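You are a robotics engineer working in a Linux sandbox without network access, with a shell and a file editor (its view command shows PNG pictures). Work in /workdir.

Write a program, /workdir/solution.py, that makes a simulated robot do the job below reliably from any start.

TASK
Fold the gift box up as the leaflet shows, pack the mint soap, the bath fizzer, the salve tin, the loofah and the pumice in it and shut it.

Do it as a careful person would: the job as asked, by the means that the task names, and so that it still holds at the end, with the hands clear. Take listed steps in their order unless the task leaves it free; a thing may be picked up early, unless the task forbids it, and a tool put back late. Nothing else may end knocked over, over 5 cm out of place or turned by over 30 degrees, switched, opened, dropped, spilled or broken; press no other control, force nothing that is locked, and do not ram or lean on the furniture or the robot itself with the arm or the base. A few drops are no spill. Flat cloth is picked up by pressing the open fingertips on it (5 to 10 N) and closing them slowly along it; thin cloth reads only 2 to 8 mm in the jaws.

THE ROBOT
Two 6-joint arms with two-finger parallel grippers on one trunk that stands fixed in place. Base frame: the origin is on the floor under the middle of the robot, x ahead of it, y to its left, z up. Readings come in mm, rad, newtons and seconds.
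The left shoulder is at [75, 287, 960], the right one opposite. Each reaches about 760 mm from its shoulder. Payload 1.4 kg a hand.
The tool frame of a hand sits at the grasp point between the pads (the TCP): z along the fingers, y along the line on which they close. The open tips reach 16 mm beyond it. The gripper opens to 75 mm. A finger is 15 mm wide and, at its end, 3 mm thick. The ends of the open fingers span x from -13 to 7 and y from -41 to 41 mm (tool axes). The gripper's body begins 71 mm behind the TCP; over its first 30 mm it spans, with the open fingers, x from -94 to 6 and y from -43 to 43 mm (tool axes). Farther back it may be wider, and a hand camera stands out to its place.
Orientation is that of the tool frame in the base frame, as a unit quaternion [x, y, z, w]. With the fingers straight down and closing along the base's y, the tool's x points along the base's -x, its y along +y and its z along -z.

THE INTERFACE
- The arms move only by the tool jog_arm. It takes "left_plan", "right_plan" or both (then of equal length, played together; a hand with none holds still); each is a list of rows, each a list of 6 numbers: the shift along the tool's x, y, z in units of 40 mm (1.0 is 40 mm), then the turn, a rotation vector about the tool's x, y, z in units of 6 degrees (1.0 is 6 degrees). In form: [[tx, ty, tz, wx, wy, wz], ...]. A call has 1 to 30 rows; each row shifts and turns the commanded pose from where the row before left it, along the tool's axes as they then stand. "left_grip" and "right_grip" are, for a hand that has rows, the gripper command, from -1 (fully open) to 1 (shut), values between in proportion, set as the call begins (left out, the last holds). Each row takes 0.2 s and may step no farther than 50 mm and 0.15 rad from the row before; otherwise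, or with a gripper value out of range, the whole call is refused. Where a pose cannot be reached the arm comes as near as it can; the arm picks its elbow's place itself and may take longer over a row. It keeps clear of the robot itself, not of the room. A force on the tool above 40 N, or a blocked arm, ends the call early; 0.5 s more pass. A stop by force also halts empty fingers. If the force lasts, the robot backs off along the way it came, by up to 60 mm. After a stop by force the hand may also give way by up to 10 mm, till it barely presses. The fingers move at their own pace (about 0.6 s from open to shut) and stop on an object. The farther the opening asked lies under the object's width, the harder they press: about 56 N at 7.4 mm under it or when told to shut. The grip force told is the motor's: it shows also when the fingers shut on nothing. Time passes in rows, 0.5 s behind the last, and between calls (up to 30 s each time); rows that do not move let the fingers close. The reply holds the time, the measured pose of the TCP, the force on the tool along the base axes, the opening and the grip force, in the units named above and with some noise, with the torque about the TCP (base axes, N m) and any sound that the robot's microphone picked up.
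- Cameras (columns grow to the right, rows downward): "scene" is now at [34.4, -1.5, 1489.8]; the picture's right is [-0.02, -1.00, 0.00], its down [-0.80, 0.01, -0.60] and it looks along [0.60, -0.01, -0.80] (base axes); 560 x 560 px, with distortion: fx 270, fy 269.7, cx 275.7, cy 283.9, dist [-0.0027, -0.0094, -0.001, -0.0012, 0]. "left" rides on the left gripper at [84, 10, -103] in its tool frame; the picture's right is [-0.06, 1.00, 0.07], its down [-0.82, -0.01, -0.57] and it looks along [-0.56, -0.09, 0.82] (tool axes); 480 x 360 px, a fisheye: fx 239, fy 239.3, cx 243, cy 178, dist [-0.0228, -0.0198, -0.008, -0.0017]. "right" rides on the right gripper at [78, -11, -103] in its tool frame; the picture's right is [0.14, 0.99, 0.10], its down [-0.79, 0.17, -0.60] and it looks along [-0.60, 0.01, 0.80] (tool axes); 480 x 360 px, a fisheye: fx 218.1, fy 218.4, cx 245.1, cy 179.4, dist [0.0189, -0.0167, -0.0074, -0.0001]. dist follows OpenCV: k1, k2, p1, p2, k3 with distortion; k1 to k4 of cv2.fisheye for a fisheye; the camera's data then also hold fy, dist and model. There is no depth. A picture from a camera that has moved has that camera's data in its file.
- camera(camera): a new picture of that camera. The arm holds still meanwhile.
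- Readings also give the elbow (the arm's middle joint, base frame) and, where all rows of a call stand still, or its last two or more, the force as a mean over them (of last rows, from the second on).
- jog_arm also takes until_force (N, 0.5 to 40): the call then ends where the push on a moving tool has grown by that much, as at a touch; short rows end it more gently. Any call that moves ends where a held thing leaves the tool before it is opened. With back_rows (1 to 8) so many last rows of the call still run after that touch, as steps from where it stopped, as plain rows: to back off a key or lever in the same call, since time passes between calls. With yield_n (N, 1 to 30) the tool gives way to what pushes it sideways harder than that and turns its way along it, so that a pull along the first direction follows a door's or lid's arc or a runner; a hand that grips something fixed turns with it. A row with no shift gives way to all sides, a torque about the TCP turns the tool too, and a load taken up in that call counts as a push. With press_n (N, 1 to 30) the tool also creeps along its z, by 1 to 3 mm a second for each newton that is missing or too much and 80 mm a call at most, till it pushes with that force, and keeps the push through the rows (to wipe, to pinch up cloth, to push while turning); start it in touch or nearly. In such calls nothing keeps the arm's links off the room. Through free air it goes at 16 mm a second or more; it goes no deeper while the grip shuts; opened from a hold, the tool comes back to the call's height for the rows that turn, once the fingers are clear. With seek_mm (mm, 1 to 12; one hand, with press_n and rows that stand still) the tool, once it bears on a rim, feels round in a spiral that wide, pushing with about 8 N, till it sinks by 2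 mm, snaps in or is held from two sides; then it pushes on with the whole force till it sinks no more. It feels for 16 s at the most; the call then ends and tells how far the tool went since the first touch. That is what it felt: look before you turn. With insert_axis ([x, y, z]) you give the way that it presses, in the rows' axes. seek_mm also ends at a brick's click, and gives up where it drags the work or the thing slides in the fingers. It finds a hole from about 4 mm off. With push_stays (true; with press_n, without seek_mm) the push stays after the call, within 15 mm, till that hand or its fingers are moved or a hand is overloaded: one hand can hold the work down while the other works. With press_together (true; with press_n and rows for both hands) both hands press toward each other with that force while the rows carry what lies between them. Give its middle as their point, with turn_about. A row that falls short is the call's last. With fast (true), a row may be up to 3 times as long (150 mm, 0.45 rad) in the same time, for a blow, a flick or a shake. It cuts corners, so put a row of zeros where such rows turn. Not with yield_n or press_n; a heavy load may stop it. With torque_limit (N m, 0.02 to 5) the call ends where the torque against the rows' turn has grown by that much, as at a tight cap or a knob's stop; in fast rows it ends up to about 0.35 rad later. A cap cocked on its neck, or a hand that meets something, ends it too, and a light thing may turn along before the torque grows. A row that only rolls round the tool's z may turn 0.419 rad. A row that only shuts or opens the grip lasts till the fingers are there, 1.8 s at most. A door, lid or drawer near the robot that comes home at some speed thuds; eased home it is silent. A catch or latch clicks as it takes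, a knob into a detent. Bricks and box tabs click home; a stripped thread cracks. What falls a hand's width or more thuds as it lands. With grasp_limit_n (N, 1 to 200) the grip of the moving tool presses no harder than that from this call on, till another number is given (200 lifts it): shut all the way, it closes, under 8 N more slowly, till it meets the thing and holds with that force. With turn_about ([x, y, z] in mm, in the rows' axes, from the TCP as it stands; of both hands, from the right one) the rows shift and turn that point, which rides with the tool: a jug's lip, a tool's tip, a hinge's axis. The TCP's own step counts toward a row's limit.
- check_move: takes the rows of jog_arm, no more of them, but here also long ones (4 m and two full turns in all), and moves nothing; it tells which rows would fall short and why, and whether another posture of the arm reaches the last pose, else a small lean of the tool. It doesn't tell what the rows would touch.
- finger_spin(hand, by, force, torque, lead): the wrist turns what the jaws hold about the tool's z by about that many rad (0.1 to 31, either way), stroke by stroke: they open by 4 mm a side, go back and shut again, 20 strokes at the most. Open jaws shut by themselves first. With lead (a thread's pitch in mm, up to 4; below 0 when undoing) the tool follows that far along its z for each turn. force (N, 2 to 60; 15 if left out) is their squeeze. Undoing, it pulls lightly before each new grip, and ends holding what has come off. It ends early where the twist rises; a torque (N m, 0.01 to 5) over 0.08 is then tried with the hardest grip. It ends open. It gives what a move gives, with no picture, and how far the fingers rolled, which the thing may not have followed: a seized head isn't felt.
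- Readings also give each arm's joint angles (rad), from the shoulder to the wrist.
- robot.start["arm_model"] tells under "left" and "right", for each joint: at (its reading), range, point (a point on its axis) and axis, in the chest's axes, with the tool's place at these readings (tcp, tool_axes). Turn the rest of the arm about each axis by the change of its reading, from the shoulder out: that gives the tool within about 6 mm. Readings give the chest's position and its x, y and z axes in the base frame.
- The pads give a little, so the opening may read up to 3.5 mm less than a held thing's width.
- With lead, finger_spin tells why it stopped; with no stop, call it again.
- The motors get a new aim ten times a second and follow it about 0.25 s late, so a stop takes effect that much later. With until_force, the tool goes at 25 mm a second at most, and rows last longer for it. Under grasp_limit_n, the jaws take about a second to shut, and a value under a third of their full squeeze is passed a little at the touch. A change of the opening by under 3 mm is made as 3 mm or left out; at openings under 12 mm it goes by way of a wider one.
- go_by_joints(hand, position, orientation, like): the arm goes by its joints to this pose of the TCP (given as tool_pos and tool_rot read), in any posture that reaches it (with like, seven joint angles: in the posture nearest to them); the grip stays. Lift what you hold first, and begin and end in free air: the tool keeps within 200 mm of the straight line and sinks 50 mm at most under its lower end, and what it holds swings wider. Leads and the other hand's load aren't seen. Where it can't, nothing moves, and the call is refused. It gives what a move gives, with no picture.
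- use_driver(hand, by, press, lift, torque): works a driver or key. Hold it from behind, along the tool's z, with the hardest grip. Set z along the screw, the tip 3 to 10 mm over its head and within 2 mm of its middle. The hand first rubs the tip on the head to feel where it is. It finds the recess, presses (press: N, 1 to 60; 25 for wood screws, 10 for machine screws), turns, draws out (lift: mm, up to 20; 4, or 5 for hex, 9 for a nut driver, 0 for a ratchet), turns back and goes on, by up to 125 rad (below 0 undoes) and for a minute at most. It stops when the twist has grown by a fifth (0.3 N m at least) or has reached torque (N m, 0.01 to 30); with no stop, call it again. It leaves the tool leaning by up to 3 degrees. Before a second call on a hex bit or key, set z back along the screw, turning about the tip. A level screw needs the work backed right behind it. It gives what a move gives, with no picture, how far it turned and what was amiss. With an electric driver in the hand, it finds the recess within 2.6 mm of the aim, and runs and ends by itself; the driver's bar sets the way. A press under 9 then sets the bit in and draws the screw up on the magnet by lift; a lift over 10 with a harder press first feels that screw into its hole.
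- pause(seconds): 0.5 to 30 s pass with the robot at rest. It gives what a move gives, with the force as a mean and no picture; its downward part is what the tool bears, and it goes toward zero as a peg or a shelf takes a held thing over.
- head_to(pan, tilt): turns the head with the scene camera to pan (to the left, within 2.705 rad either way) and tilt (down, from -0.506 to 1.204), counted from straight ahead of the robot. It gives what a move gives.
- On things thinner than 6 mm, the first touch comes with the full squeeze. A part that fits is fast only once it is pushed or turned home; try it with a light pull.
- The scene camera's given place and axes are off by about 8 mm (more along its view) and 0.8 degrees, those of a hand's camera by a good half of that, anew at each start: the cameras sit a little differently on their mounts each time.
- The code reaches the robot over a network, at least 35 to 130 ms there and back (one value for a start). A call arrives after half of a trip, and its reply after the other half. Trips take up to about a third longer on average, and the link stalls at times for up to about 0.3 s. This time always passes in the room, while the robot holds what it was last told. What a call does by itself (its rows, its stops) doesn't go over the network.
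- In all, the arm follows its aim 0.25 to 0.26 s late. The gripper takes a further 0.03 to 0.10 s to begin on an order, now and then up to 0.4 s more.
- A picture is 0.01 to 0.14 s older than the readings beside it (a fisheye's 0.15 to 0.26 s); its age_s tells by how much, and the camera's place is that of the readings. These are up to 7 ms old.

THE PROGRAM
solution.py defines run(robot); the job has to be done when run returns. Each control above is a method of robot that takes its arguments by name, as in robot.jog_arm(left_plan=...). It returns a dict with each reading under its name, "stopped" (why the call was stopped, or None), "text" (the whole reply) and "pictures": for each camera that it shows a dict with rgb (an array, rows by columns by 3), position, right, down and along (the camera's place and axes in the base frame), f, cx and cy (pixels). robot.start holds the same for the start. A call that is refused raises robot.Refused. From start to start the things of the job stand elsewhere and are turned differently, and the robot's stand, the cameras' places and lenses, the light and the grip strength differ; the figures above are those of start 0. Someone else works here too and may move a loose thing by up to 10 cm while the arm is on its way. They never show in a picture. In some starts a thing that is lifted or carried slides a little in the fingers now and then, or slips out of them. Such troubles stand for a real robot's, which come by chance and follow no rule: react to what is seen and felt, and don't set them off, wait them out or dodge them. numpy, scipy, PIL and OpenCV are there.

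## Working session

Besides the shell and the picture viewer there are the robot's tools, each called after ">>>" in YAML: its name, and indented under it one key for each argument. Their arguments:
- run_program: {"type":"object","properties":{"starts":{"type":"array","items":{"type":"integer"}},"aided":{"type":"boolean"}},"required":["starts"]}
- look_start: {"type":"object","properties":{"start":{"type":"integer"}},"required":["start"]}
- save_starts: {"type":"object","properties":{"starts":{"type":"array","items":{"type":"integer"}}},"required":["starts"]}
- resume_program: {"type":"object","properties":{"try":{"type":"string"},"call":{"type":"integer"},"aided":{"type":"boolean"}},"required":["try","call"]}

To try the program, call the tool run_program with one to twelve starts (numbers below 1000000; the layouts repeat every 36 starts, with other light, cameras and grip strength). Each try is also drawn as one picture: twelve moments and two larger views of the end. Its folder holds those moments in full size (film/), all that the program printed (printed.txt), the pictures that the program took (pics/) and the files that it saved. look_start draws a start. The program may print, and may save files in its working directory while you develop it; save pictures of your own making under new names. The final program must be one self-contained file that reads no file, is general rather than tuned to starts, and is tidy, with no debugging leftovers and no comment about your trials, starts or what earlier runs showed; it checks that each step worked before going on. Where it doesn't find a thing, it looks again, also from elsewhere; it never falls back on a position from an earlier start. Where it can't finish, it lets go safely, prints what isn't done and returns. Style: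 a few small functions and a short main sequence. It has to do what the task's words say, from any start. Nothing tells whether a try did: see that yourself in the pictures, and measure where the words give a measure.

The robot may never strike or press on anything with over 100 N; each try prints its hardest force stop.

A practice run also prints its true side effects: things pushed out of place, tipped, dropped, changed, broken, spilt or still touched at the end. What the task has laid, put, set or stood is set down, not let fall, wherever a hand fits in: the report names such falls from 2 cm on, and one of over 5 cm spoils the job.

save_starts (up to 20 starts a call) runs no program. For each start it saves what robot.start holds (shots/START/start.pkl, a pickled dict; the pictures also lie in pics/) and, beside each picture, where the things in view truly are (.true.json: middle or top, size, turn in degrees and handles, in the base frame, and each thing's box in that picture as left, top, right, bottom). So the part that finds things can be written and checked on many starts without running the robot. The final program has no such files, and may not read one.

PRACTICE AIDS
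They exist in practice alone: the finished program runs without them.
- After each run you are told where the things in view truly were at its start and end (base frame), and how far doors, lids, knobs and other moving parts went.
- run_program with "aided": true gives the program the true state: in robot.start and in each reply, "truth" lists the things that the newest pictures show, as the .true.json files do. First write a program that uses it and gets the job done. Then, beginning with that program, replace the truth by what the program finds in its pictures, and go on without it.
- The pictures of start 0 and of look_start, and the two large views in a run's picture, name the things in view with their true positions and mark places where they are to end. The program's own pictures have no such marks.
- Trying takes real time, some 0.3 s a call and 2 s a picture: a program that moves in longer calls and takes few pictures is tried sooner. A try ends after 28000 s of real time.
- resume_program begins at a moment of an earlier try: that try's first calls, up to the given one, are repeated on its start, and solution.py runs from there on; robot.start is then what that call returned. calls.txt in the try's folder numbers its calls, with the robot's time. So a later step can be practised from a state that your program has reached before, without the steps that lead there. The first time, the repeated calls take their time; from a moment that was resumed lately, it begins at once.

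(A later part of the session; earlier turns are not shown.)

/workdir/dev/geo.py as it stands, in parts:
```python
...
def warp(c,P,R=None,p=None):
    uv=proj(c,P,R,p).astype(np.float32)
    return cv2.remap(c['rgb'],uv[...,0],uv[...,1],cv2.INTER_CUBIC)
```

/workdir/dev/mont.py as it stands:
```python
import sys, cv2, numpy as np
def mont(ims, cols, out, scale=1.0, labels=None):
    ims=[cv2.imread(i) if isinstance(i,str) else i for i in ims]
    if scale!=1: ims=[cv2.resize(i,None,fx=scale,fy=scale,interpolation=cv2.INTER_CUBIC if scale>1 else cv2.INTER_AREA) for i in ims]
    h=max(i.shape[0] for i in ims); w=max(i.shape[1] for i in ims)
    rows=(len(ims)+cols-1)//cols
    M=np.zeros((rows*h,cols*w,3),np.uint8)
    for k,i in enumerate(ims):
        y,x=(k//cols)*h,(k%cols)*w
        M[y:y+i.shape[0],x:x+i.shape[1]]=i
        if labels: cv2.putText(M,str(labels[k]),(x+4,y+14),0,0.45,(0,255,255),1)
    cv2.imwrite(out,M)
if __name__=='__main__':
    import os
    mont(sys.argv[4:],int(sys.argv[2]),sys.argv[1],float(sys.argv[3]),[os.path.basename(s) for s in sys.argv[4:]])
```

```bash
cd /workdir; cat > dev/kin.py <<'E'
import numpy as np
from scipy.spatial.transform import Rotation as Rot

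SIDE = {"left": 1.0, "right": -1.0}
JOINT_RANGE = np.array([[-2.583, 3.019], [-1.536, 2.059], [0.035, 3.054],
                        [-1.536, 1.536], [0.035, 3.107], [-2.059, 2.059]])
UPPER_ARM, FOREARM, FOREARM_BEND = 264.0, np.hypot(245, 60), np.arctan2(60, 245)
DOWN = np.diag([-1.0, 1.0, -1.0])


def vec(*values):
    return np.array(values, float)


def unit(v):
    return np.asarray(v, float) / np.linalg.norm(v)


def turn(axis, degrees):
    """Rotation matrix about a named axis or a vector."""
    axis = np.eye(3)["xyz".index(axis)] if isinstance(axis, str) else unit(axis)
    return Rot.from_rotvec(axis * np.radians(degrees)).as_matrix()


def joints_for(hand, p, R):
    """The six joint angles that put the tool at a pose; None where it is out of reach."""
    side = SIDE[hand]
    wrist = p - R @ vec(44.0, 0, 166.3) - vec(60, 300 * side, 960)
    azimuth = np.arctan2(wrist[1], wrist[0])
    local = turn("z", -np.degrees(azimuth)) @ R
    pitch = np.arctan2(-local[2, 2], local[0, 2])
    yaw = np.arcsin(np.clip(local[1, 2], -1, 1))
    rest = (turn("y", np.degrees(pitch)) @ turn("z", np.degrees(yaw))).T @ local
    roll = np.arctan2(rest[2, 1], rest[1, 1])
    out = np.hypot(*wrist[:2]) - 20 - 74 * np.cos(pitch)
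    up = wrist[2] + 74 * np.sin(pitch)
    cosine = (out ** 2 + up ** 2 - UPPER_ARM ** 2 - FOREARM ** 2) / (2 * UPPER_ARM * FOREARM)
    if abs(cosine) > 1:
        return None
    bend = np.arccos(cosine)
    shoulder = np.arctan2(out, up) - np.arctan2(FOREARM * np.sin(bend), UPPER_ARM + FOREARM * cosine)
    elbow = bend + FOREARM_BEND
    return vec(-side * azimuth, shoulder, elbow, pitch - shoulder - elbow + np.pi / 2,
               np.pi / 2 + side * yaw, -side * roll)


def slack(hand, p, R):
    """How many degrees the tightest joint has left at a pose."""
    q = joints_for(hand, p, R)
    if q is None:
        return -90.0
    return np.degrees(min((q - JOINT_RANGE[:, 0]).min(), (JOINT_RANGE[:, 1] - q).min(), q[2] - 0.45))
E
python3 - <<'E'
import sys; sys.path.insert(0,'dev')
from geo import *
from kin import *
np.set_printoptions(precision=3,suppress=True,linewidth=200)
for s in (0,5,9):
  d=pickle.load(open(f'shots/{s}/start.pkl','rb'))
  for h in ('left','right'):
    print(joints_for(h,np.array(d[h+'_tool_pos']),Rot.from_quat(d[h+'_tool_rot']).as_matrix()),d[h+'_joint angles'])
print(joints_for('left',vec(520.6, 227.7, 1001.9),Rot.from_quat([-0.04, 0.922, 0.016, 0.385]).as_matrix()),[0.209, 0.223, 0.0, 1.646, 0.503, 1.78, 0.211])
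# radial reach for pitch
for z in (760,820,900,980):
  for pit in (-60,-45,-30,-15,0,15,30,45,60,75):
    ok=[r for r in range(0,900,5) if slack('left',vec(60+r,300,z),turn('y',-pit)@DOWN)>2]
    print(z,pit,(ok[0],ok[-1]) if ok else None,end=' | ')
  print()
E
```

```text
[0.735 0.227 1.449 1.44  1.564 0.735] [0.735, 0.227, 0.0, 1.45, 1.44, 1.564, 0.735]
[-0.652  0.42   1.417  1.292  1.591 -0.65 ] [-0.653, 0.419, 0.0, 1.419, 1.29, 1.59, -0.651]
[0.059 0.322 1.567 1.244 1.569 0.061] [0.059, 0.321, 0.0, 1.569, 1.243, 1.569, 0.061]
[0.822 0.406 1.325 1.41  1.565 0.818] [0.822, 0.405, 0.0, 1.326, 1.408, 1.566, 0.819]
[0.497 0.2   1.677 1.267 1.563 0.497] [0.497, 0.199, 0.0, 1.679, 1.265, 1.564, 0.497]
[-0.55   0.077  1.666  1.391  1.578 -0.548] [-0.55, 0.077, 0.0, 1.667, 1.391, 1.58, -0.55]
[0.21  0.224 1.643 0.506 1.779 0.212] [0.209, 0.223, 0.0, 1.646, 0.503, 1.78, 0.211]
760 -60 (0, 200) | 760 -45 (0, 275) | 760 -30 (0, 350) | 760 -15 (10, 425) | 760 0 (65, 485) | 760 15 (125, 550) | 760 30 (195, 610) | 760 45 (255, 670) | 760 60 (320, 715) | 760 75 (470, 740) | 
820 -60 (0, 175) | 820 -45 (0, 245) | 820 -30 (0, 325) | 820 -15 (0, 405) | 820 0 (0, 475) | 820 15 (15, 540) | 820 30 (130, 605) | 820 45 (235, 665) | 820 60 (300, 715) | 820 75 (405, 750) | 
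900 -60 (0, 100) | 900 -45 (0, 160) | 900 -30 (0, 250) | 900 -15 (0, 355) | 900 0 (0, 445) | 900 15 (20, 515) | 900 30 (50, 585) | 900 45 (120, 650) | 900 60 (185, 705) | 900 75 (325, 750) | 
980 -60 None | 980 -45 None | 980 -30 None | 980 -15 (155, 175) | 980 0 (75, 370) | 980 15 (60, 475) | 980 30 (50, 545) | 980 45 (90, 620) | 980 60 (140, 685) | 980 75 (210, 735) | 
```

```bash
cd /workdir; cat > dev/lib0.py <<'E'
import json, pickle
np.set_printoptions(precision=1,suppress=True,linewidth=200)
class Bot:
    def __init__(s,robot):
        s.r=robot; s.last=robot.start; s.T={}; s.note(robot.start)
        if 'left_tool_pos' not in s.last: s.note(robot.pause(seconds=0.5))
        s.cmd={h:s.pose(h) for h in SIDE}; s.log=[]
    def note(s,r):
        if 'left_tool_pos' in r: s.last=r
        s.cur={t['name'].replace('gift box ',''):t for t in r.get('truth',[])}
        s.T.update(s.cur)
        return r
    def pose(s,h): return np.array(s.last[h+'_tool_pos']),Rot.from_quat(s.last[h+'_tool_rot']).as_matrix()
    def go(s,h,p,R):
        try:
            q=joints_for(h,vec(*p),R)
            s.note(s.r.go_by_joints(hand=h,position=list(map(float,p)),orientation=Rot.from_matrix(R).as_quat().tolist()))
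            s.cmd[h]=(vec(*p),R)
        except s.r.Refused as e: print('refused',h,p,e,slack(h,vec(*p),R))
    def pic(s,cam,tag=''):
        r=s.note(s.r.camera(camera=cam)); c=r['pictures'][cam]
        s.log.append(dict(cam=cam,tag=tag,pic=c,pose={h:s.pose(h) for h in SIDE},truth=dict(s.T),last={k:v for k,v in s.last.items() if k not in('pictures','truth','text')}))
        return c
    def save(s): pickle.dump(s.log,open('log.pkl','wb'))
    def rows(s,h,poses,step,deg=7.5):
        p,R=s.cmd[h]; out=[]
        for p1,R1 in poses:
            p1=vec(*p1); w=Rot.from_matrix(R.T@R1).as_rotvec()
            n=int(max(1,np.ceil(max(np.linalg.norm(p1-p)/step,np.degrees(np.linalg.norm(w))/deg)-1e-6)))
            if slack(h,p1,R1)<0: print('LIMIT',h,p1,slack(h,p1,R1))
            for k in range(n):
                Rk=R@Rot.from_rotvec(w*k/n).as_matrix()
                out.append(np.r_[Rk.T@(p1-p)/n/40,np.degrees(w)/n/6].tolist())
            p,R=p1,R1
        s.cmd[h]=(p,R); return out
    def move(s,h,poses,step=30,grip=None,**kw):
        rows=s.rows(h,poses,step)
        if grip is not None: kw[h+'_grip']=grip
        for i in range(0,len(rows),30):
            r=s.note(s.r.jog_arm(**{h+'_plan':rows[i:i+30]},**kw))
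            if r['stopped']:
                print('  stopped:',r['stopped']); s.cmd[h]=s.pose(h); break
        return r
    def show(s,h,tag=''):
        p,R=s.pose(h); c=s.cmd[h]
        ang=' '.join(f"{''.join(w[0] for w in k.split())}={t['now']:.0f}" for k,t in s.cur.items() if 'now' in t and abs(t['now'])>0.5)
        b=s.cur.get('gift box',{})
        ex={k:v for k,v in s.last.items() if 'sound' in k or 'hear' in k}
        print(tag,h[0],p,'err',p-c[0],np.degrees(Rot.from_matrix(R@c[1].T).as_rotvec()),'F',s.last[h+'_ft_force'],'w',s.last[h+'_gripper_width'],'|',b.get('centre'),b.get('yaw'),b.get('tilt'),ang,ex or '')
E
cat > dev/e1.py <<'E'
def run(robot):
    b=Bot(robot)
    b.go('right',[300,-450,950],DOWN)
    b.go('left',[250,520,1000],DOWN)
    b.note(robot.head_to(pan=0.25,tilt=1.1)); b.pic('scene')
    for p,pitch,yaw in [([400,120,900],-15,6),([330,120,830],-15,6),([450,120,850],-5,6),([560,140,860],18,6),([600,140,820],25,6),([480,250,840],0,6),([480,50,840],15,-20)]:
        b.move('left',[(p,turn('z',yaw)@turn('y',-pitch)@DOWN)]); b.show('left'); b.pic('left')
    # persistence
    p,R=b.cmd['left']
    for k in range(8):
        b.move('left',[(p+vec(0,0,0.5*(k+1)),R)]); b.show('left')
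    for k in range(8):
        b.move('left',[(p+vec(0,1.*(k+1),4),R)]); b.show('left')
    # photograph the right hand
    b.go('left',[380,130,900],turn('z',-90)@turn('y',-50)@DOWN)
    for yaw,g in [(0,-1),(0,1),(90,1),(90,-1),(45,-1)]:
        b.go('right',[380,-10,900],turn('z',yaw)@DOWN)
        b.move('right',[b.cmd['right']],grip=g); b.show('right')
        b.pic('left','hand')
    b.pic('right')
    b.move('right',[b.cmd['right']],grip=1); b.pic('right')
    b.save()
E
cat dev/kin.py dev/lib0.py dev/e1.py > solution.py
```

```text
(no output)
```

>>> run_program:
  starts: [27]
  aided: true

```text
start 27: the program ran to its end; ended at 42 s after 53 calls; force stops 0; side effects: none; picture: runs/004_start27/film.png
truly, at the start (base frame, mm): gift box middle [368.0, 120.0, 733.0], turned -84.0 degrees; mint soap middle [384.0, -274.0, 752.0], turned 57.0 degrees; gift box inside top [370.0, 121.0, 735.0], turned -84.0 degrees; bath fizzer middle [412.0, -210.0, 752.0], turned -143.0 degrees; salve tin middle [305.0, -267.0, 752.0], turned -82.0 degrees; loofah middle [333.0, -169.0, 753.0]; pumice middle [378.0, -97.0, 753.0], turned 0.0 degrees; gift box front wall middle [267.0, 110.0, 733.0], turned to -0.0 degrees (shut 90.0, open 0.0); gift box wall top middle [240.0, 107.0, 733.0], turned to -0.0 degrees (shut 90.0, open 0.0); gift box inner wall middle [212.0, 104.0, 733.0], turned to -0.0 degrees (shut 90.0, open 0.0); treats board middle [362.0, -198.0, 736.0], turned 159.0 degrees; gift box right front ear middle [279.0, -11.0, 733.0], turned to -0.0 degrees (shut 90.0, open 0.0); gift box right side middle [381.0, 0.0, 733.0], turned to 0.0 degrees (shut 90.0, open 0.0); gift box left front ear middle [253.0, 230.0, 733.0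], turned to -0.0 degrees (shut 90.0, open 0.0); gift box left side middle [355.0, 241.0, 733.0], turned to 0.0 degrees (shut 90.0, open 0.0); gift box back wall middle [469.0, 131.0, 733.0], turned to -0.0 degrees (shut 90.0, open 0.0)
truly, at the end (base frame, mm): gift box middle [368.0, 120.0, 733.0], turned -84.0 degrees; mint soap middle [384.0, -274.0, 752.0], turned 57.0 degrees; gift box inside top [370.0, 121.0, 735.0], turned -84.0 degrees; bath fizzer middle [412.0, -210.0, 752.0], turned -143.0 degrees; salve tin middle [305.0, -267.0, 752.0], turned -82.0 degrees; loofah middle [333.0, -169.0, 753.0]; pumice middle [378.0, -97.0, 753.0], turned 0.0 degrees; gift box right side middle [381.0, 0.0, 733.0], turned to 0.0 degrees (shut 90.0, open 0.0); gift box back wall middle [469.0, 131.0, 733.0], turned to -0.0 degrees (shut 90.0, open 0.0); gift box right front ear middle [279.0, -11.0, 733.0], turned to -0.0 degrees (shut 90.0, open 0.0); gift box right back ear middle [481.0, 11.0, 733.0], turned to 0.0 degrees (shut 90.0, open 0.0); gift box left side middle [355.0, 241.0, 733.0], turned to 0.0 degrees (shut 90.0, open 0.0); gift box front wall middle [267.0, 110.0, 733.0], turned to -0.0 degrees (shut 90.0, open 0.0); gift box left back ear middle [455.0, 251.0, 733.0], turned to 0.0 degrees (shut 90.0, open 0.0); gift box wall top middle [240.0, 107.0, 733.0], turned to -0.0 degrees (shut 90.0, open 0.0); gift box left front ear middle [253.0, 230.0, 733.0], turned to -0.0 degrees (shut 90.0, open 0.0)
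truly, parts that move: gift box front wall turns from 90 (shut) to 0 (open) degrees: -0 at the start, -0 to -0 on the way, -0 at the end; gift box wall top turns from 90 (shut) to 0 (open) degrees: -0 at the start, -0 to -0 on the way, -0 at the end; gift box inner wall turns from 90 (shut) to 0 (open) degrees: -0 at the start, -0 to -0 on the way, -0 at the end; gift box right front ear turns from 90 (shut) to 0 (open) degrees: -0 at the start, -0 to -0 on the way, -0 at the end; gift box right side turns from 90 (shut) to 0 (open) degrees: 0 at the start, 0 to 0 on the way, 0 at the end; gift box left front ear turns from 90 (shut) to 0 (open) degrees: -0 at the start, -0 to -0 on the way, -0 at the end; gift box left side turns from 90 (shut) to 0 (open) degrees: 0 at the start, 0 to 0 on the way, 0 at the end; gift box back wall turns from 90 (shut) to 0 (open) degrees: -0 at the start, -0 to -0 on the way, -0 at the end
2  0.4] [-0.   0.1  0. ] F [-5.5, 3.3, -1.2] w 74.9 | [368.0, 120.0, 733.0] -84.0 0  
 l [480.   50.2 841.2] err [0.  0.2 0.2] [-0.   0.1  0. ] F [-1.9, 1.4, 0.7] w 74.9 | [368.0, 120.0, 733.0] -84.0 0  
 l [480.   50.2 841.3] err [ 0.   0.2 -0.2] [-0.   0.1  0. ] F [-1.2, 1.4, 0.0] w 74.9 | [368.0, 120.0, 733.0] -84.0 0  
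 l [480.   50.2 841.3] err [ 0.   0.2 -0.7] [-0.   0.1  0. ] F [-0.8, 0.2, -0.4] w 74.9 | [368.0, 120.0, 733.0] -84.0 0  
 l [479.8  50.5 841.5] err [-0.2  0.5 -1. ] [-0.   0.1  0. ] F [-1.2, 0.9, -1.1] w 74.9 | [368.0, 120.0, 733.0] -84.0 0  
 l [481.1  50.9 842.6] err [ 1.1  0.9 -0.4] [-0.   0.1  0.1] F [-4.1, 2.3, -1.7] w 74.9 | [368.0, 120.0, 733.0] -84.0 0  
 l [480.6  50.  842.7] err [ 0.6  0.  -0.8] [-0.2 -0.  -0. ] F [-1.0, 0.0, 0.6] w 74.9 | [368.0, 120.0, 733.0] -84.0 0  
 l [480.4  49.7 842.8] err [ 0.4 -0.3 -1.2] [-0.2 -0.  -0. ] F [0.4, -1.0, 0.1] w 74.9 | [368.0, 120.0, 733.0] -84.0 0  
 l [480.3  50.4 842.8] err [ 0.3 -0.6 -1.2] [-0.   0.1  0. ] F [-1.0, 0.2, -0.5] w 74.9 | [368.0, 120.0, 733.0] -84.0 0  
 l [480.4  50.6 843. ] err [ 0.4 -1.4 -1. ] [-0.2  0.1  0.1] F [1.1, 0.0, -0.1] w 74.9 | [368.0, 120.0, 733.0] -84.0 0  
 l [479.6  51.7 842.1] err [-0.4 -1.3 -1.9] [0.1 0.2 0. ] F [1.5, -0.2, 0.3] w 74.9 | [368.0, 120.0, 733.0] -84.0 0  
 l [478.7  52.4 841. ] err [-1.3 -1.6 -3. ] [ 0.3  0.4 -0.1] F [6.5, -3.4, 0.4] w 74.9 | [368.0, 120.0, 733.0] -84.0 0  
 l [478.2  54.2 839.8] err [-1.8 -0.8 -4.2] [ 0.3  0.5 -0.1] F [4.5, -2.3, 0.0] w 74.9 | [368.0, 120.0, 733.0] -84.0 0  
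 l [477.8  54.7 839.7] err [-2.2 -1.3 -4.3] [ 0.3  0.6 -0.1] F [2.4, -0.9, 0.2] w 74.9 | [368.0, 120.0, 733.0] -84.0 0  
 l [478.1  55.5 839.2] err [-1.9 -1.5 -4.8] [ 0.3  0.6 -0.1] F [1.1, -1.7, -1.1] w 74.9 | [368.0, 120.0, 733.0] -84.0 0  
 l [478.   56.3 839.9] err [-2.  -1.7 -4.1] [ 0.3  0.5 -0.1] F [1.6, -0.4, -0.1] w 74.9 | [368.0, 120.0, 733.0] -84.0 0  
 r [378.7  -5.  902.1] err [-1.3  5.   2.1] [1.1 0.  0.5] F [-2.5, -1.1, -0.9] w 74.9 | [368.0, 120.0, 733.0] -84.0 0  
 r [379.1  -7.9 901.4] err [-0.9  2.1  1.4] [0.3 0.1 0.2] F [-2.4, -1.4, 0.0] w 0.0 | [368.0, 120.0, 733.0] -84.0 0  
 r [379.6 -10.8 897. ] err [-0.4 -0.8 -3. ] [-0.3  0.5 -0.4] F [1.0, 2.1, 0.5] w 0.0 | [368.0, 120.0, 733.0] -84.0 0  
 r [379.6 -10.5 897. ] err [-0.4 -0.5 -3. ] [-0.2  0.4 -0.2] F [-0.8, 0.3, -1.1] w 74.9 | [368.0, 120.0, 733.0] -84.0 0  
 r [380.2  -9.3 901.7] err [0.2 0.7 1.7] [ 0.3 -0.1  0.2] F [-1.3, -1.3, -0.5] w 74.9 | [368.0, 120.0, 733.0] -84.0 0
```

```bash
cd /workdir; d=$(ls -d runs/* | tail -1); ls $d $d/pics | grep -v json; cat $d/printed.txt; ls
```

```text
runs/004_start27:
calls.txt
film
film.png
log.pkl
pics
printed.txt
solution.py

runs/004_start27/pics:
000_left.png
000_right.png
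000_scene.png
004_scene.png
006_left.png
009_left.png
011_left.png
013_left.png
015_left.png
018_left.png
020_left.png
043_left.png
046_left.png
050_left.png
053_left.png
056_left.png
057_right.png
060_right.png
 l [402.4 121.3 900.7] err [2.4 1.3 0.7] [-0.  -0.7 -0.3] F [7.2, -2.1, 1.0] w 74.9 | [368.0, 120.0, 733.0] -84.0 0  
 l [331.1 122.4 826.9] err [ 1.1  2.4 -3.1] [ 0.4  0.1 -0.2] F [4.3, -2.3, -0.8] w 74.9 | [368.0, 120.0, 733.0] -84.0 0  
 l [448.9 118.4 850.7] err [-1.1 -1.6  0.7] [-0.3 -0.2  0.2] F [-7.1, 2.0, -1.2] w 74.9 | [368.0, 120.0, 733.0] -84.0 0  
 l [559.4 137.1 861.5] err [-0.6 -2.9  1.5] [-0.2 -0.2 -0.1] F [8.2, -3.1, 0.2] w 74.9 | [368.0, 120.0, 733.0] -84.0 0  
 l [598.5 138.5 823.3] err [-1.5 -1.5  3.3] [-0.3  0.   0. ] F [-7.1, 1.7, 0.2] w 74.9 | [368.0, 120.0, 733.0] -84.0 0  
 l [479.7 249.5 836.9] err [-0.3 -0.5 -3.1] [ 0.3  0.2 -0.3] F [3.3, -1.0, -1.8] w 74.9 | [368.0, 120.0, 733.0] -84.0 0  
 l [480.2  52.  841.4] err [0.2 2.  1.4] [-0.1  0.1  0.2] F [4.2, -2.5, 0.0] w 74.9 | [368.0, 120.0, 733.0] -84.0 0  
 l [479.9  50.2 840.9] err [-0.1  0.2  0.4] [-0.   0.1  0. ] F [-5.5, 3.3, -1.2] w 74.9 | [368.0, 120.0, 733.0] -84.0 0  
 l [480.   50.2 841.2] err [0.  0.2 0.2] [-0.   0.1  0. ] F [-1.9, 1.4, 0.7] w 74.9 | [368.0, 120.0, 733.0] -84.0 0  
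 l [480.   50.2 841.3] err [ 0.   0.2 -0.2] [-0.   0.1  0. ] F [-1.2, 1.4, 0.0] w 74.9 | [368.0, 120.0, 733.0] -84.0 0  
 l [480.   50.2 841.3] err [ 0.   0.2 -0.7] [-0.   0.1  0. ] F [-0.8, 0.2, -0.4] w 74.9 | [368.0, 120.0, 733.0] -84.0 0  
 l [479.8  50.5 841.5] err [-0.2  0.5 -1. ] [-0.   0.1  0. ] F [-1.2, 0.9, -1.1] w 74.9 | [368.0, 120.0, 733.0] -84.0 0  
 l [481.1  50.9 842.6] err [ 1.1  0.9 -0.4] [-0.   0.1  0.1] F [-4.1, 2.3, -1.7] w 74.9 | [368.0, 120.0, 733.0] -84.0 0  
 l [480.6  50.  842.7] err [ 0.6  0.  -0.8] [-0.2 -0.  -0. ] F [-1.0, 0.0, 0.6] w 74.9 | [368.0, 120.0, 733.0] -84.0 0  
 l [480.4  49.7 842.8] err [ 0.4 -0.3 -1.2] [-0.2 -0.  -0. ] F [0.4, -1.0, 0.1] w 74.9 | [368.0, 120.0, 733.0] -84.0 0  
 l [480.3  50.4 842.8] err [ 0.3 -0.6 -1.2] [-0.   0.1  0. ] F [-1.0, 0.2, -0.5] w 74.9 | [368.0, 120.0, 733.0] -84.0 0  
 l [480.4  50.6 843. ] err [ 0.4 -1.4 -1. ] [-0.2  0.1  0.1] F [1.1, 0.0, -0.1] w 74.9 | [368.0, 120.0, 733.0] -84.0 0  
 l [479.6  51.7 842.1] err [-0.4 -1.3 -1.9] [0.1 0.2 0. ] F [1.5, -0.2, 0.3] w 74.9 | [368.0, 120.0, 733.0] -84.0 0  
 l [478.7  52.4 841. ] err [-1.3 -1.6 -3. ] [ 0.3  0.4 -0.1] F [6.5, -3.4, 0.4] w 74.9 | [368.0, 120.0, 733.0] -84.0 0  
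 l [478.2  54.2 839.8] err [-1.8 -0.8 -4.2] [ 0.3  0.5 -0.1] F [4.5, -2.3, 0.0] w 74.9 | [368.0, 120.0, 733.0] -84.0 0  
 l [477.8  54.7 839.7] err [-2.2 -1.3 -4.3] [ 0.3  0.6 -0.1] F [2.4, -0.9, 0.2] w 74.9 | [368.0, 120.0, 733.0] -84.0 0  
 l [478.1  55.5 839.2] err [-1.9 -1.5 -4.8] [ 0.3  0.6 -0.1] F [1.1, -1.7, -1.1] w 74.9 | [368.0, 120.0, 733.0] -84.0 0  
 l [478.   56.3 839.9] err [-2.  -1.7 -4.1] [ 0.3  0.5 -0.1] F [1.6, -0.4, -0.1] w 74.9 | [368.0, 120.0, 733.0] -84.0 0  
 r [378.7  -5.  902.1] err [-1.3  5.   2.1] [1.1 0.  0.5] F [-2.5, -1.1, -0.9] w 74.9 | [368.0, 120.0, 733.0] -84.0 0  
 r [379.1  -7.9 901.4] err [-0.9  2.1  1.4] [0.3 0.1 0.2] F [-2.4, -1.4, 0.0] w 0.0 | [368.0, 120.0, 733.0] -84.0 0  
 r [379.6 -10.8 897. ] err [-0.4 -0.8 -3. ] [-0.3  0.5 -0.4] F [1.0, 2.1, 0.5] w 0.0 | [368.0, 120.0, 733.0] -84.0 0  
 r [379.6 -10.5 897. ] err [-0.4 -0.5 -3. ] [-0.2  0.4 -0.2] F [-0.8, 0.3, -1.1] w 74.9 | [368.0, 120.0, 733.0] -84.0 0  
 r [380.2  -9.3 901.7] err [0.2 0.7 1.7] [ 0.3 -0.1  0.2] F [-1.3, -1.3, -0.5] w 74.9 | [368.0, 120.0, 733.0] -84.0 0  
dev
pics
runs
shots
solution.py
start0
tmp
```

```bash
cd /workdir; P=runs/004_start27/pics; python3 dev/mont.py tmp/m.png 4 1 $P/0{06,09,11,13,15,18,20}_left.png $P/060_right.png $P/0{43,46,50,53}_left.png $P/056_left.png $P/057_right.png
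```

```text
(no output)
```

View /workdir/tmp/m.png

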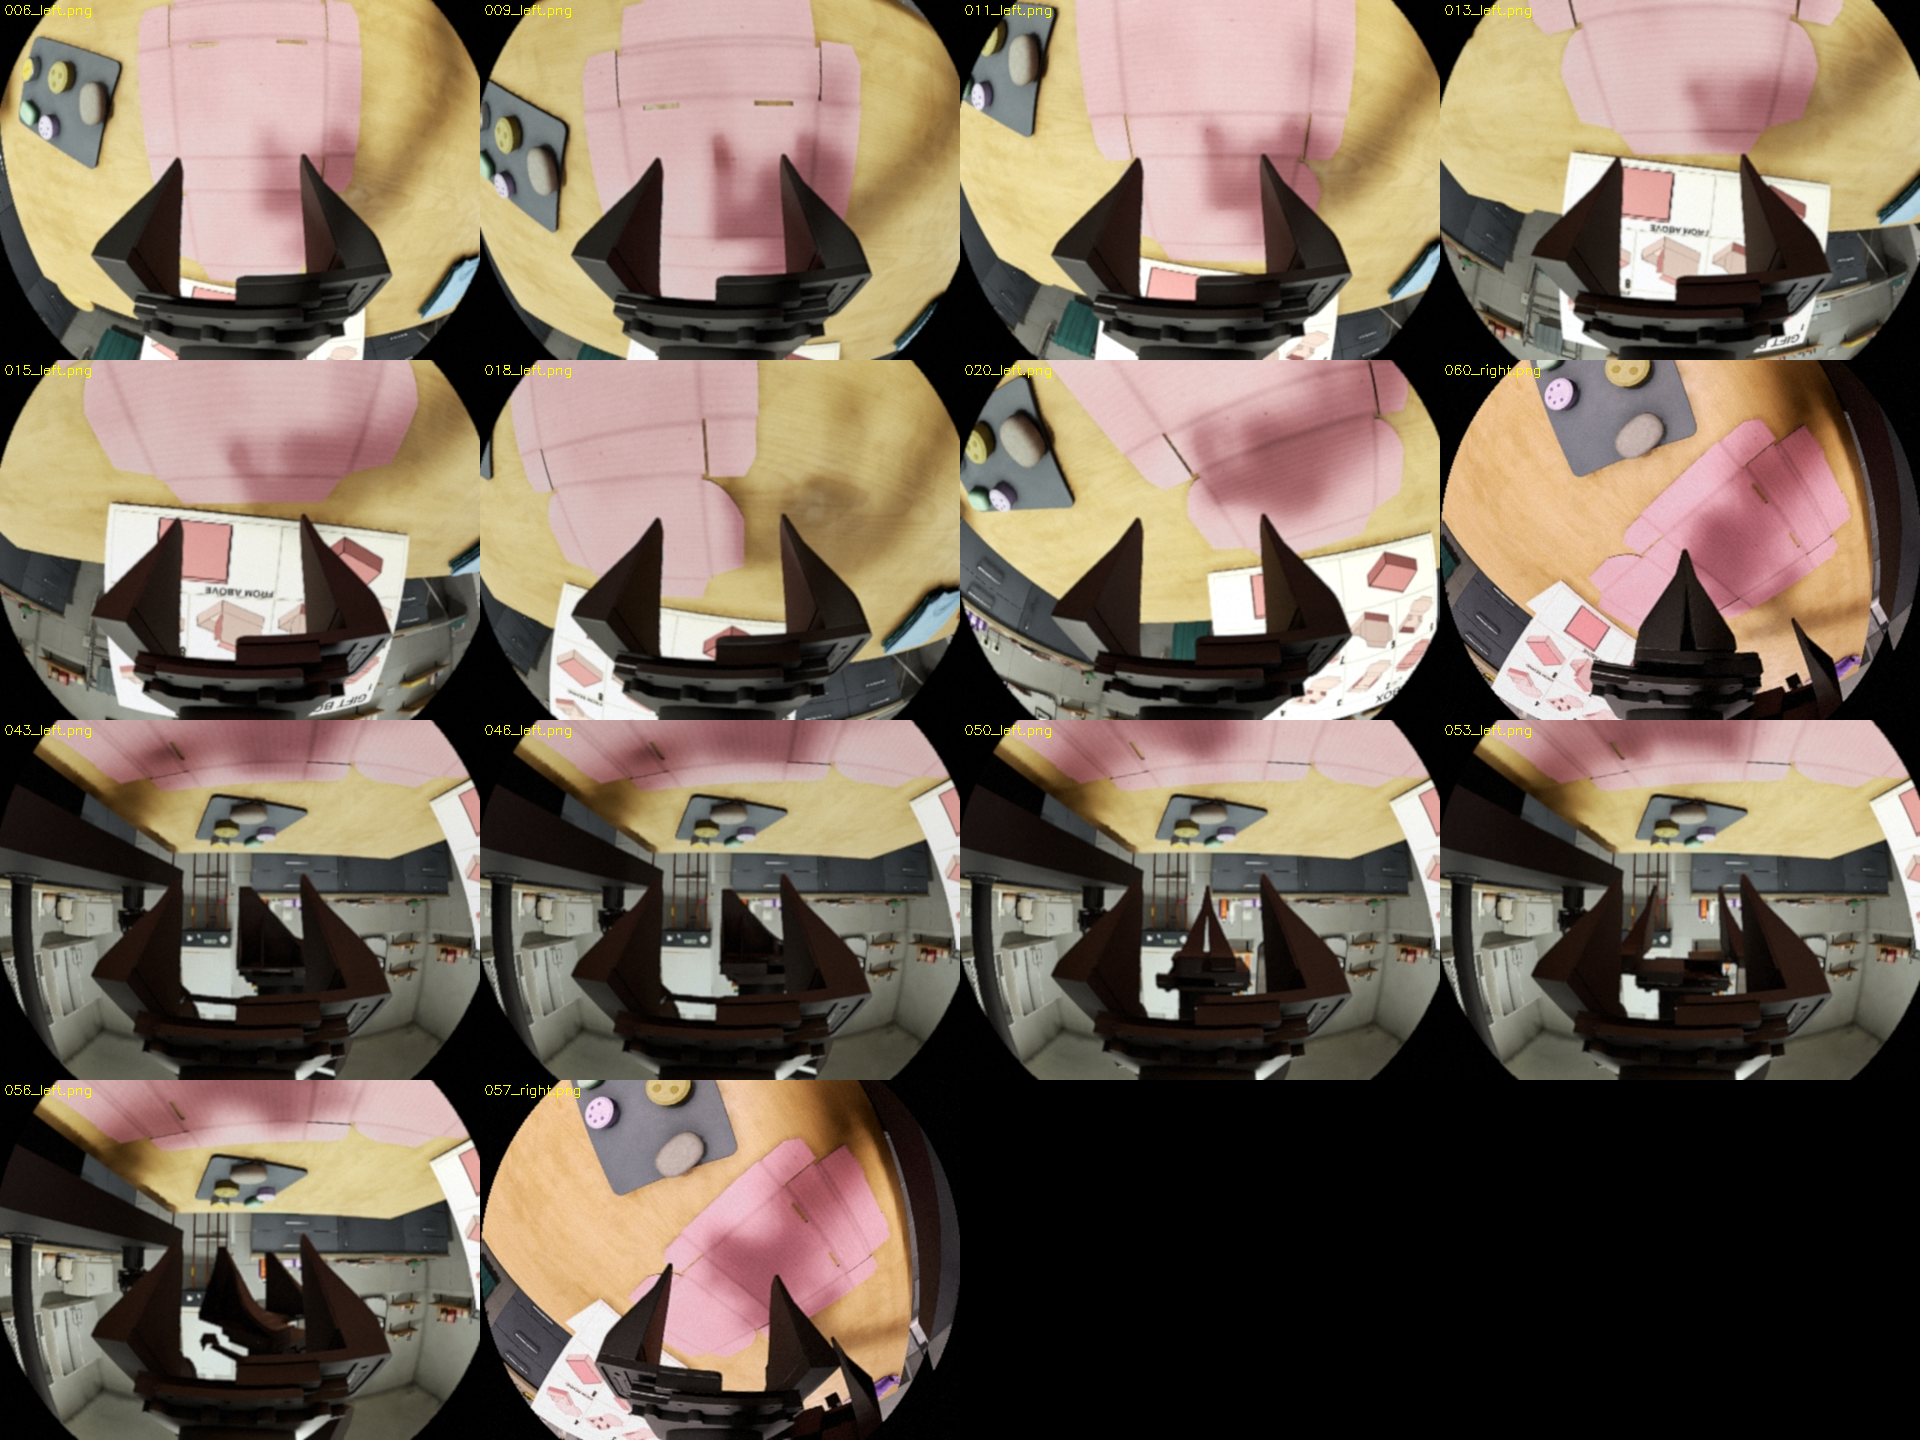

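```bash
cd /workdir; cat > dev/fit0.py <<'E'
import sys; sys.path.insert(0,'/workdir/dev')
from geo import *; from mont import *; from kin import *
from scipy.optimize import least_squares
from scipy.ndimage import map_coordinates, gaussian_filter
np.set_printoptions(precision=1,suppress=True,linewidth=200)
log=pickle.load(open('runs/004_start27/log.pkl','rb'))
def grid(im,x0,y0,s,st=10,flipx=1,flipy=1):
    im=im.copy()
    for v in range(-400,400,st):
        x=int((v-x0)*s*flipx); y=int((v-y0)*s*flipy)
        col=(0,0,255) if v%50==0 else (0,160,0)
        ov=im.copy()
        cv2.line(ov,(x,0),(x,5000),col,1); cv2.line(ov,(0,y),(5000,y),col,1); im=cv2.addWeighted(ov,.35,im,.65,0)
        if v%20==0: cv2.putText(im,str(v),(x-8,10),0,.33,(255,0,0)); cv2.putText(im,str(v),(0,y+3),0,.33,(255,0,0))
    return im
if __name__=='__main__':
  ims=[]
  H=[l for l in log if l['tag']=='hand']
  for l,ax in ((H[1],0),(H[2],1),(H[3],1)):
    p,R=l['pose']['right']
    A,Z=np.meshgrid(np.arange(-100,50,.25) if ax==0 else np.arange(-75,75,.25),np.arange(-110,40,.25))
    P=p+A[...,None]*R[:,ax]+Z[...,None]*R[:,2]
    im=warp(l['pic'],P)[:,:,::-1]; im=(255*(im/255.)**.5).astype(np.uint8)
    ims.append(grid(im,A[0,0],-110,4))
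  mont(ims,3,'tmp/m.png')
  # blank fit on creases
  RB=turn('z',6); pB=vec(368,120,734.5)
  segs=[((-76.6,-90),(-76.6,90)),((76.6,-90),(76.6,90)),((-70,96.5),(70,96.5)),((-70,-96.5),(70,-96.5)),((125.3,-85),(125.3,85)),((135,92.5),(260,92.5)),((135,-92.5),(260,-92.5))]
  ims=[]
  for k in (1,2,3,4):
    c=log[k]['pic']
    V,U=np.meshgrid(np.arange(170,-170,-.75),np.arange(330,-200,-.75))
    ims.append(grid(warp(c,np.stack([U,V,0*U],-1)@RB.T+pB)[:,:,::-1],170,330,4/3,10,-1,-1))
  mont(ims,4,'tmp/a.png')
E
python3 dev/fit0.py
```

```text
(no output)
```

View /workdir/tmp/m.png

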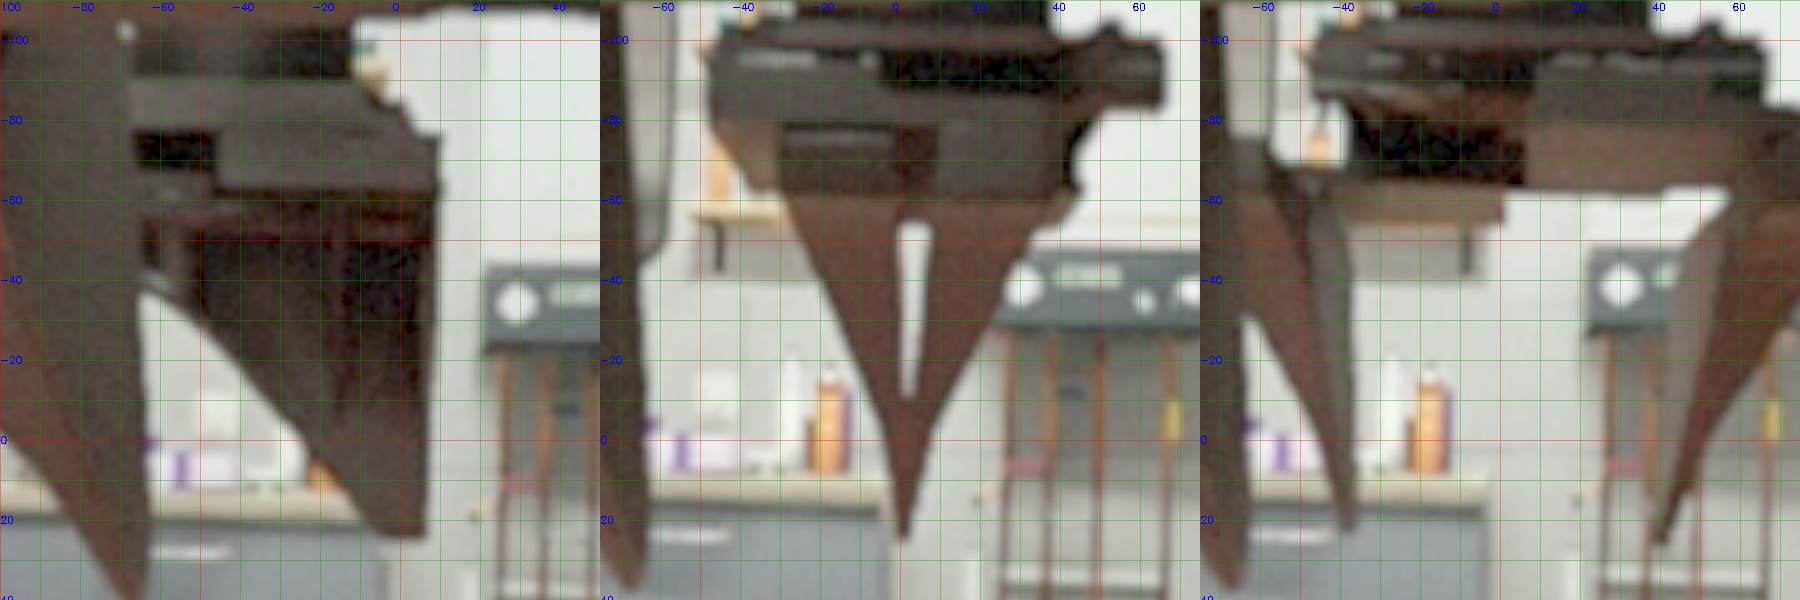

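View /workdir/tmp/a.png

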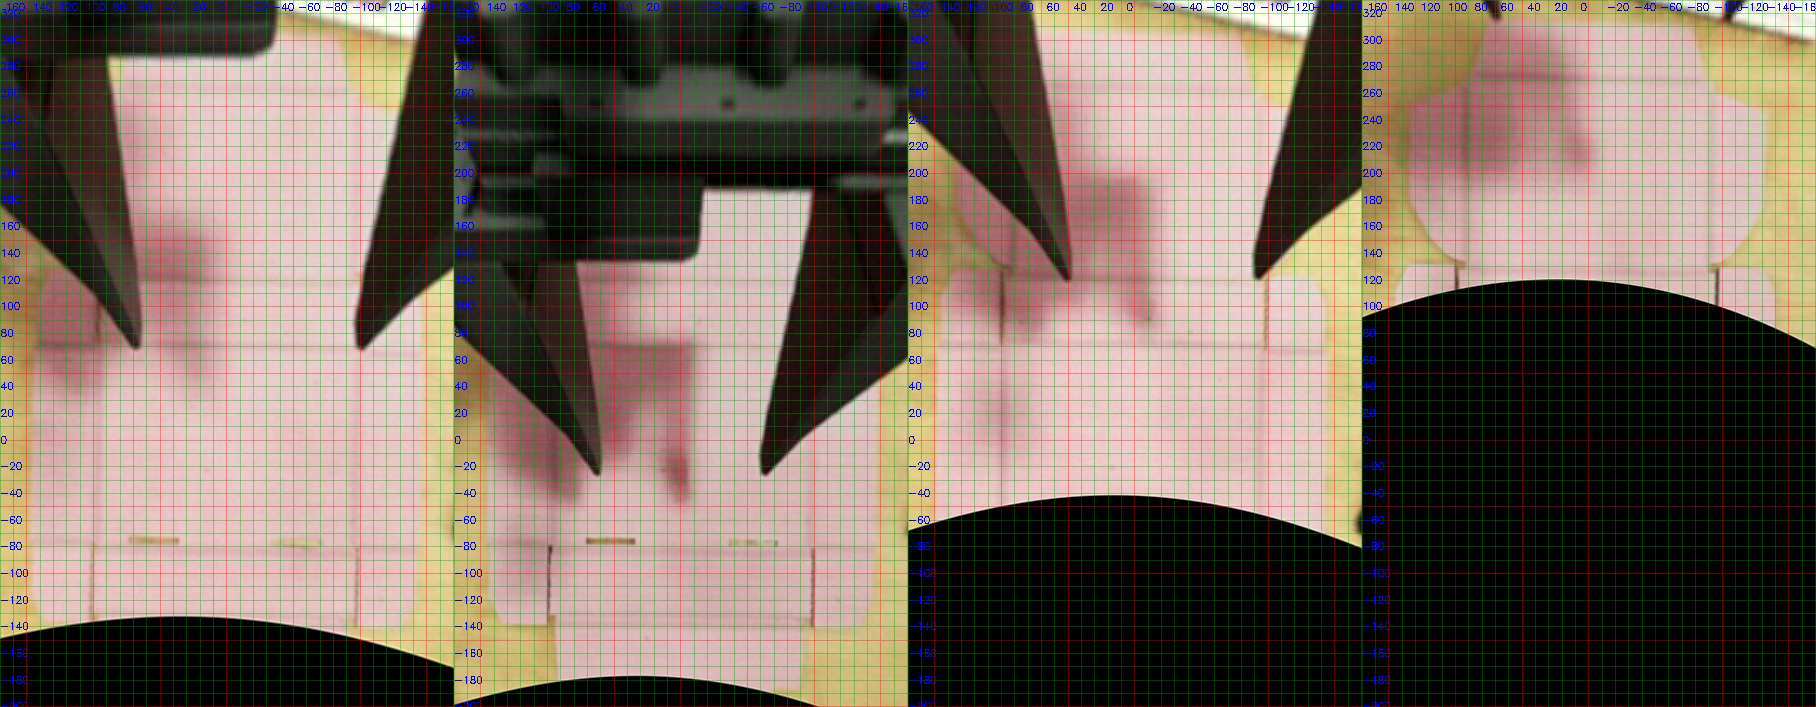

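```bash
cd /workdir; cat >> dev/lib0.py <<'E'
    def frame(s):
        b=s.T['gift box']; s.RB=turn('z',b['yaw']+90); s.pB=vec(*b['centre'])-vec(0,0,1.4)
    def P(s,u,v,w,R):
        R=s.RB@R
        return s.pB+s.RB@vec(u,v,w)-16*R[:,2],R
    def tip(s,h):
        p,R=s.pose(h); return s.RB.T@(p+16*R[:,2]-s.pB)
    def mv(s,h,pts,R,step=30,grip=None,tag='',**kw):
        r=s.move(h,[s.P(*p[:3],p[3] if len(p)>3 else R) for p in pts],step,grip,**kw)
        if tag is not None: s.sh(h,tag,pts[-1][:3])
        return r
    def sh(s,h,tag='',c=()):
        ang=' '.join(f"{''.join(w[0] for w in k.split())}={t['now']:.0f}" for k,t in s.cur.items() if 'now' in t and abs(t['now'])>0.5)
        b=s.cur.get('gift box'); snd=[l for l in s.last['text'].split('\n') if 'sound' in l or 'hear' in l or 'click' in l]
        bb=''
        if b and 'yaw' in b: bb=f"{np.round(s.RB.T@(vec(*b['centre'])-s.pB)).astype(int)} {b['yaw']+90:.0f} {b['tilt']}"
        elif b: bb=str(b['centre'])
        print(tag,h[0],np.round(c).astype(int),s.tip(h),'F',np.round(s.RB.T@s.last[h+'_ft_force']).astype(int),'|',bb,ang,*snd)
def O(yaw=0,fwd=0,side=0):
    "yaw of the tool, then fingers leaning toward -x of the tool (fwd) and toward +y (side)"
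    return turn('z',yaw)@turn('x',side)@turn('y',-fwd)@DOWN
E
cat > dev/e2.py <<'E'
def run(robot):
    b=Bot(robot); b.frame()
    RL=O(0,0,-10); RR=O(45,25)
    b.go('left',*b.P(0,165,80,RL)); b.go('right',*b.P(0,-20,80,RR))
    b.mv('right',[(0,-20,25)],RR,grip=1); b.mv('left',[(0,160,25)],RL,grip=1)
    for w in (5,-2,-8,-14): b.mv('right',[(0,-20,w)],RR,5)
    for w in (5,-2,-6): b.mv('left',[(0,160,w)],RL,5)
    b.mv('left',[(0,160,-2)],RL,5)
    for v in (146,141,136): b.mv('left',[(0,v,-2)],RL,4)
    b.pic('left')
    b.pic('right')
    for a in (10,20,30,45,60,90):
        b.mv('left',[(0,96.5+40*np.cos(np.radians(a)),40*np.sin(np.radians(min(a,50))))],RL,5)
    b.pic('right')
    b.mv('left',[(0,150,30)],RL,10)
    b.note(robot.pause(seconds=3)); b.sh('left')
    b.save()
E
cat dev/kin.py dev/lib0.py dev/e2.py > solution.py
```

```text
(no output)
```

>>> run_program:
  starts: [27]
  aided: true

```text
start 27: the program ran to its end; ended at 28 s after 26 calls; force stops 0; side effects: gb is still touched; picture: runs/005_start27/film.png
truly, at the start (base frame, mm): gift box middle [368.0, 120.0, 733.0], turned -84.0 degrees; mint soap middle [384.0, -274.0, 752.0], turned 57.0 degrees; gift box inside top [370.0, 121.0, 735.0], turned -84.0 degrees; bath fizzer middle [412.0, -210.0, 752.0], turned -143.0 degrees; salve tin middle [305.0, -267.0, 752.0], turned -82.0 degrees; loofah middle [333.0, -169.0, 753.0]; pumice middle [378.0, -97.0, 753.0], turned 0.0 degrees; gift box front wall middle [267.0, 110.0, 733.0], turned to -0.0 degrees (shut 90.0, open 0.0); gift box wall top middle [240.0, 107.0, 733.0], turned to -0.0 degrees (shut 90.0, open 0.0); gift box inner wall middle [212.0, 104.0, 733.0], turned to -0.0 degrees (shut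 90.0, open 0.0); treats board middle [362.0, -198.0, 736.0], turned 159.0 degrees; gift box right front ear middle [279.0, -11.0, 733.0], turned to -0.0 degrees (shut 90.0, open 0.0); gift box right side middle [381.0, 0.0, 733.0], turned to 0.0 degrees (shut 90.0, open 0.0); gift box left front ear middle [253.0, 230.0, 733.0], turned to -0.0 degrees (shut 90.0, open 0.0); gift box left side middle [355.0, 241.0, 733.0], turned to 0.0 degrees (shut 90.0, open 0.0); gift box back wall middle [469.0, 131.0, 733.0], turned to -0.0 degrees (shut 90.0, open 0.0)
truly, at the end (base frame, mm): gift box middle [369.0, 121.0, 733.0], turned -84.0 degrees; gift box inside top [371.0, 122.0, 735.0], turned -84.0 degrees; bath fizzer middle [412.0, -210.0, 752.0], turned -143.0 degrees; pumice middle [378.0, -97.0, 753.0], turned 0.0 degrees; gift box left side middle [356.0, 242.0, 734.0], turned to 1.2 degrees (shut 90.0, open 0.0); gift box right side middle [382.0, 1.0, 733.0], turned to 0.0 degrees (shut 90.0, open 0.0); gift box front wall middle [268.0, 111.0, 733.0], turned to 0.0 degrees (shut 90.0, open 0.0); gift box back wall middle [470.0, 132.0, 733.0], turned to 0.0 degrees (shut 90.0, open 0.0); gift box left back ear middle [456.0, 252.0, 734.0], turned to 0.0 degrees (shut 90.0, open 0.0); gift box left front ear middle [254.0, 231.0, 734.0], turned to 0.0 degrees (shut 90.0, open 0.0); gift box wall top middle [240.0, 108.0, 733.0], turned to -0.0 degrees (shut 90.0, open 0.0); gift box right front ear middle [280.0, -10.0, 733.0], turned to 0.0 degrees (shut 90.0, open 0.0); gift box right back ear middle [482.0, 12.0, 733.0], turned to 0.0 degrees (shut 90.0, open 0.0); gift box inner wall middle [213.0, 105.0, 733.0], turned to -0.0 degrees (shut 90.0,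 open 0.0); gift box lid middle [565.0, 142.0, 733.0], turned to -0.0 degrees (shut 90.0, open 0.0); gift box left lid wing middle [556.0, 253.0, 733.0], turned to 0.0 degrees (shut 90.0, open 0.0)
truly, parts that move: gift box front wall turns from 90 (shut) to 0 (open) degrees: -0 at the start, -0 to -0 on the way, 0 at the end; gift box wall top turns from 90 (shut) to 0 (open) degrees: -0 at the start, -0 to -0 on the way, -0 at the end; gift box inner wall turns from 90 (shut) to 0 (open) degrees: -0 at the start, -0 to -0 on the way, -0 at the end; gift box right front ear turns from 90 (shut) to 0 (open) degrees: -0 at the start, -0 to -0 on the way, 0 at the end; gift box right side turns from 90 (shut) to 0 (open) degrees: 0 at the start, 0 to 0 on the way, 0 at the end; gift box left front ear turns from 90 (shut) to 0 (open) degrees: -0 at the start, -0 to -0 on the way, 0 at the end; gift box left side turns from 90 (shut) to 0 (open) degrees: 0 at the start, 0 to 1.3 on the way, 1.2 at the end; gift box back wall turns from 90 (shut) to 0 (open) degrees: -0 at the start, -0 to -0 on the way, 0 at the end
 r [  0 -20  25] [  0.2 -17.7  28.5] F [1 1 1] | [0 0 1] 6 0 
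 l [  0 160  25] [  2.3 160.7  27. ] F [1 0 1] | [0 0 1] 6 0 
 r [  0 -20   5] [  0.1 -18.1  10.4] F [1 0 2] | [0 0 1] 6 0 
 r [  0 -20  -2] [  0.2 -17.6  10.2] F [-1  0  3] | [0 1 1] 6 0 
 r [  0 -20  -8] [  0.7 -17.    9.9] F [-3 -2  5] | [1 1 1] 6 0 
 r [  0 -20 -14] [  0.8 -16.8   9.1] F [-4 -3  9] | [1 1 1] 6 0 
 l [  0 160   5] [  1.4 161.4   6.8] F [ 0 -1  2] | [1 1 1] 6 0 
 l [  0 160  -2] [  1.3 160.3  -0.3] F [0 0 1] | [1 1 1] 6 0 
 l [  0 160  -6] [  1.3 160.5  -1.1] F [-1  0  4] | [1 1 1] 6 0 
 l [  0 160  -2] [  1.  160.5  -0.6] F [0 0 2] | [1 1 1] 6 0 
 l [  0 146  -2] [  0.3 151.8  -0.7] F [0 2 3] | [1 1 1] 6 0 
 l [  0 141  -2] [ -0.5 147.2  -0.5] F [-1  2  2] | [1 1 1] 6 0 
 l [  0 136  -2] [ -0.4 146.8  -0.6] F [-1  3  3] | [1 1 1] 6 0 
 l [  0 136   7] [ -0.9 146.8   2.6] F [ 0  2 -2] | [1 1 1] 6 0 ls=1
 l [  0 134  14] [ -1.3 138.1  10.6] F [ 0  0 -1] | [1 1 1] 6 0 ls=1
 l [  0 131  20] [ -1.1 135.7  17.2] F [-1  0 -1] | [1 1 1] 6 0 ls=1
 l [  0 125  28] [ -1.3 129.1  25.1] F [ 0  0 -1] | [1 1 1] 6 0 ls=1
 l [  0 116  31] [ -1.  120.4  27.7] F [1 1 0] | [1 1 1] 6 0 ls=1
 l [ 0 96 31] [ 0.3 99.8 30.6] F [-2  0  1] | [1 1 1] 6 0 ls=1
 l [  0 150  30] [  0.8 150.7  28.6] F [ 1  0 -1] | [1 1 1] 6 0 ls=1
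 l [] [  1.  150.6  28.3] F [ 2  1 -1] | [1 1 1] 6 0 ls=1
```

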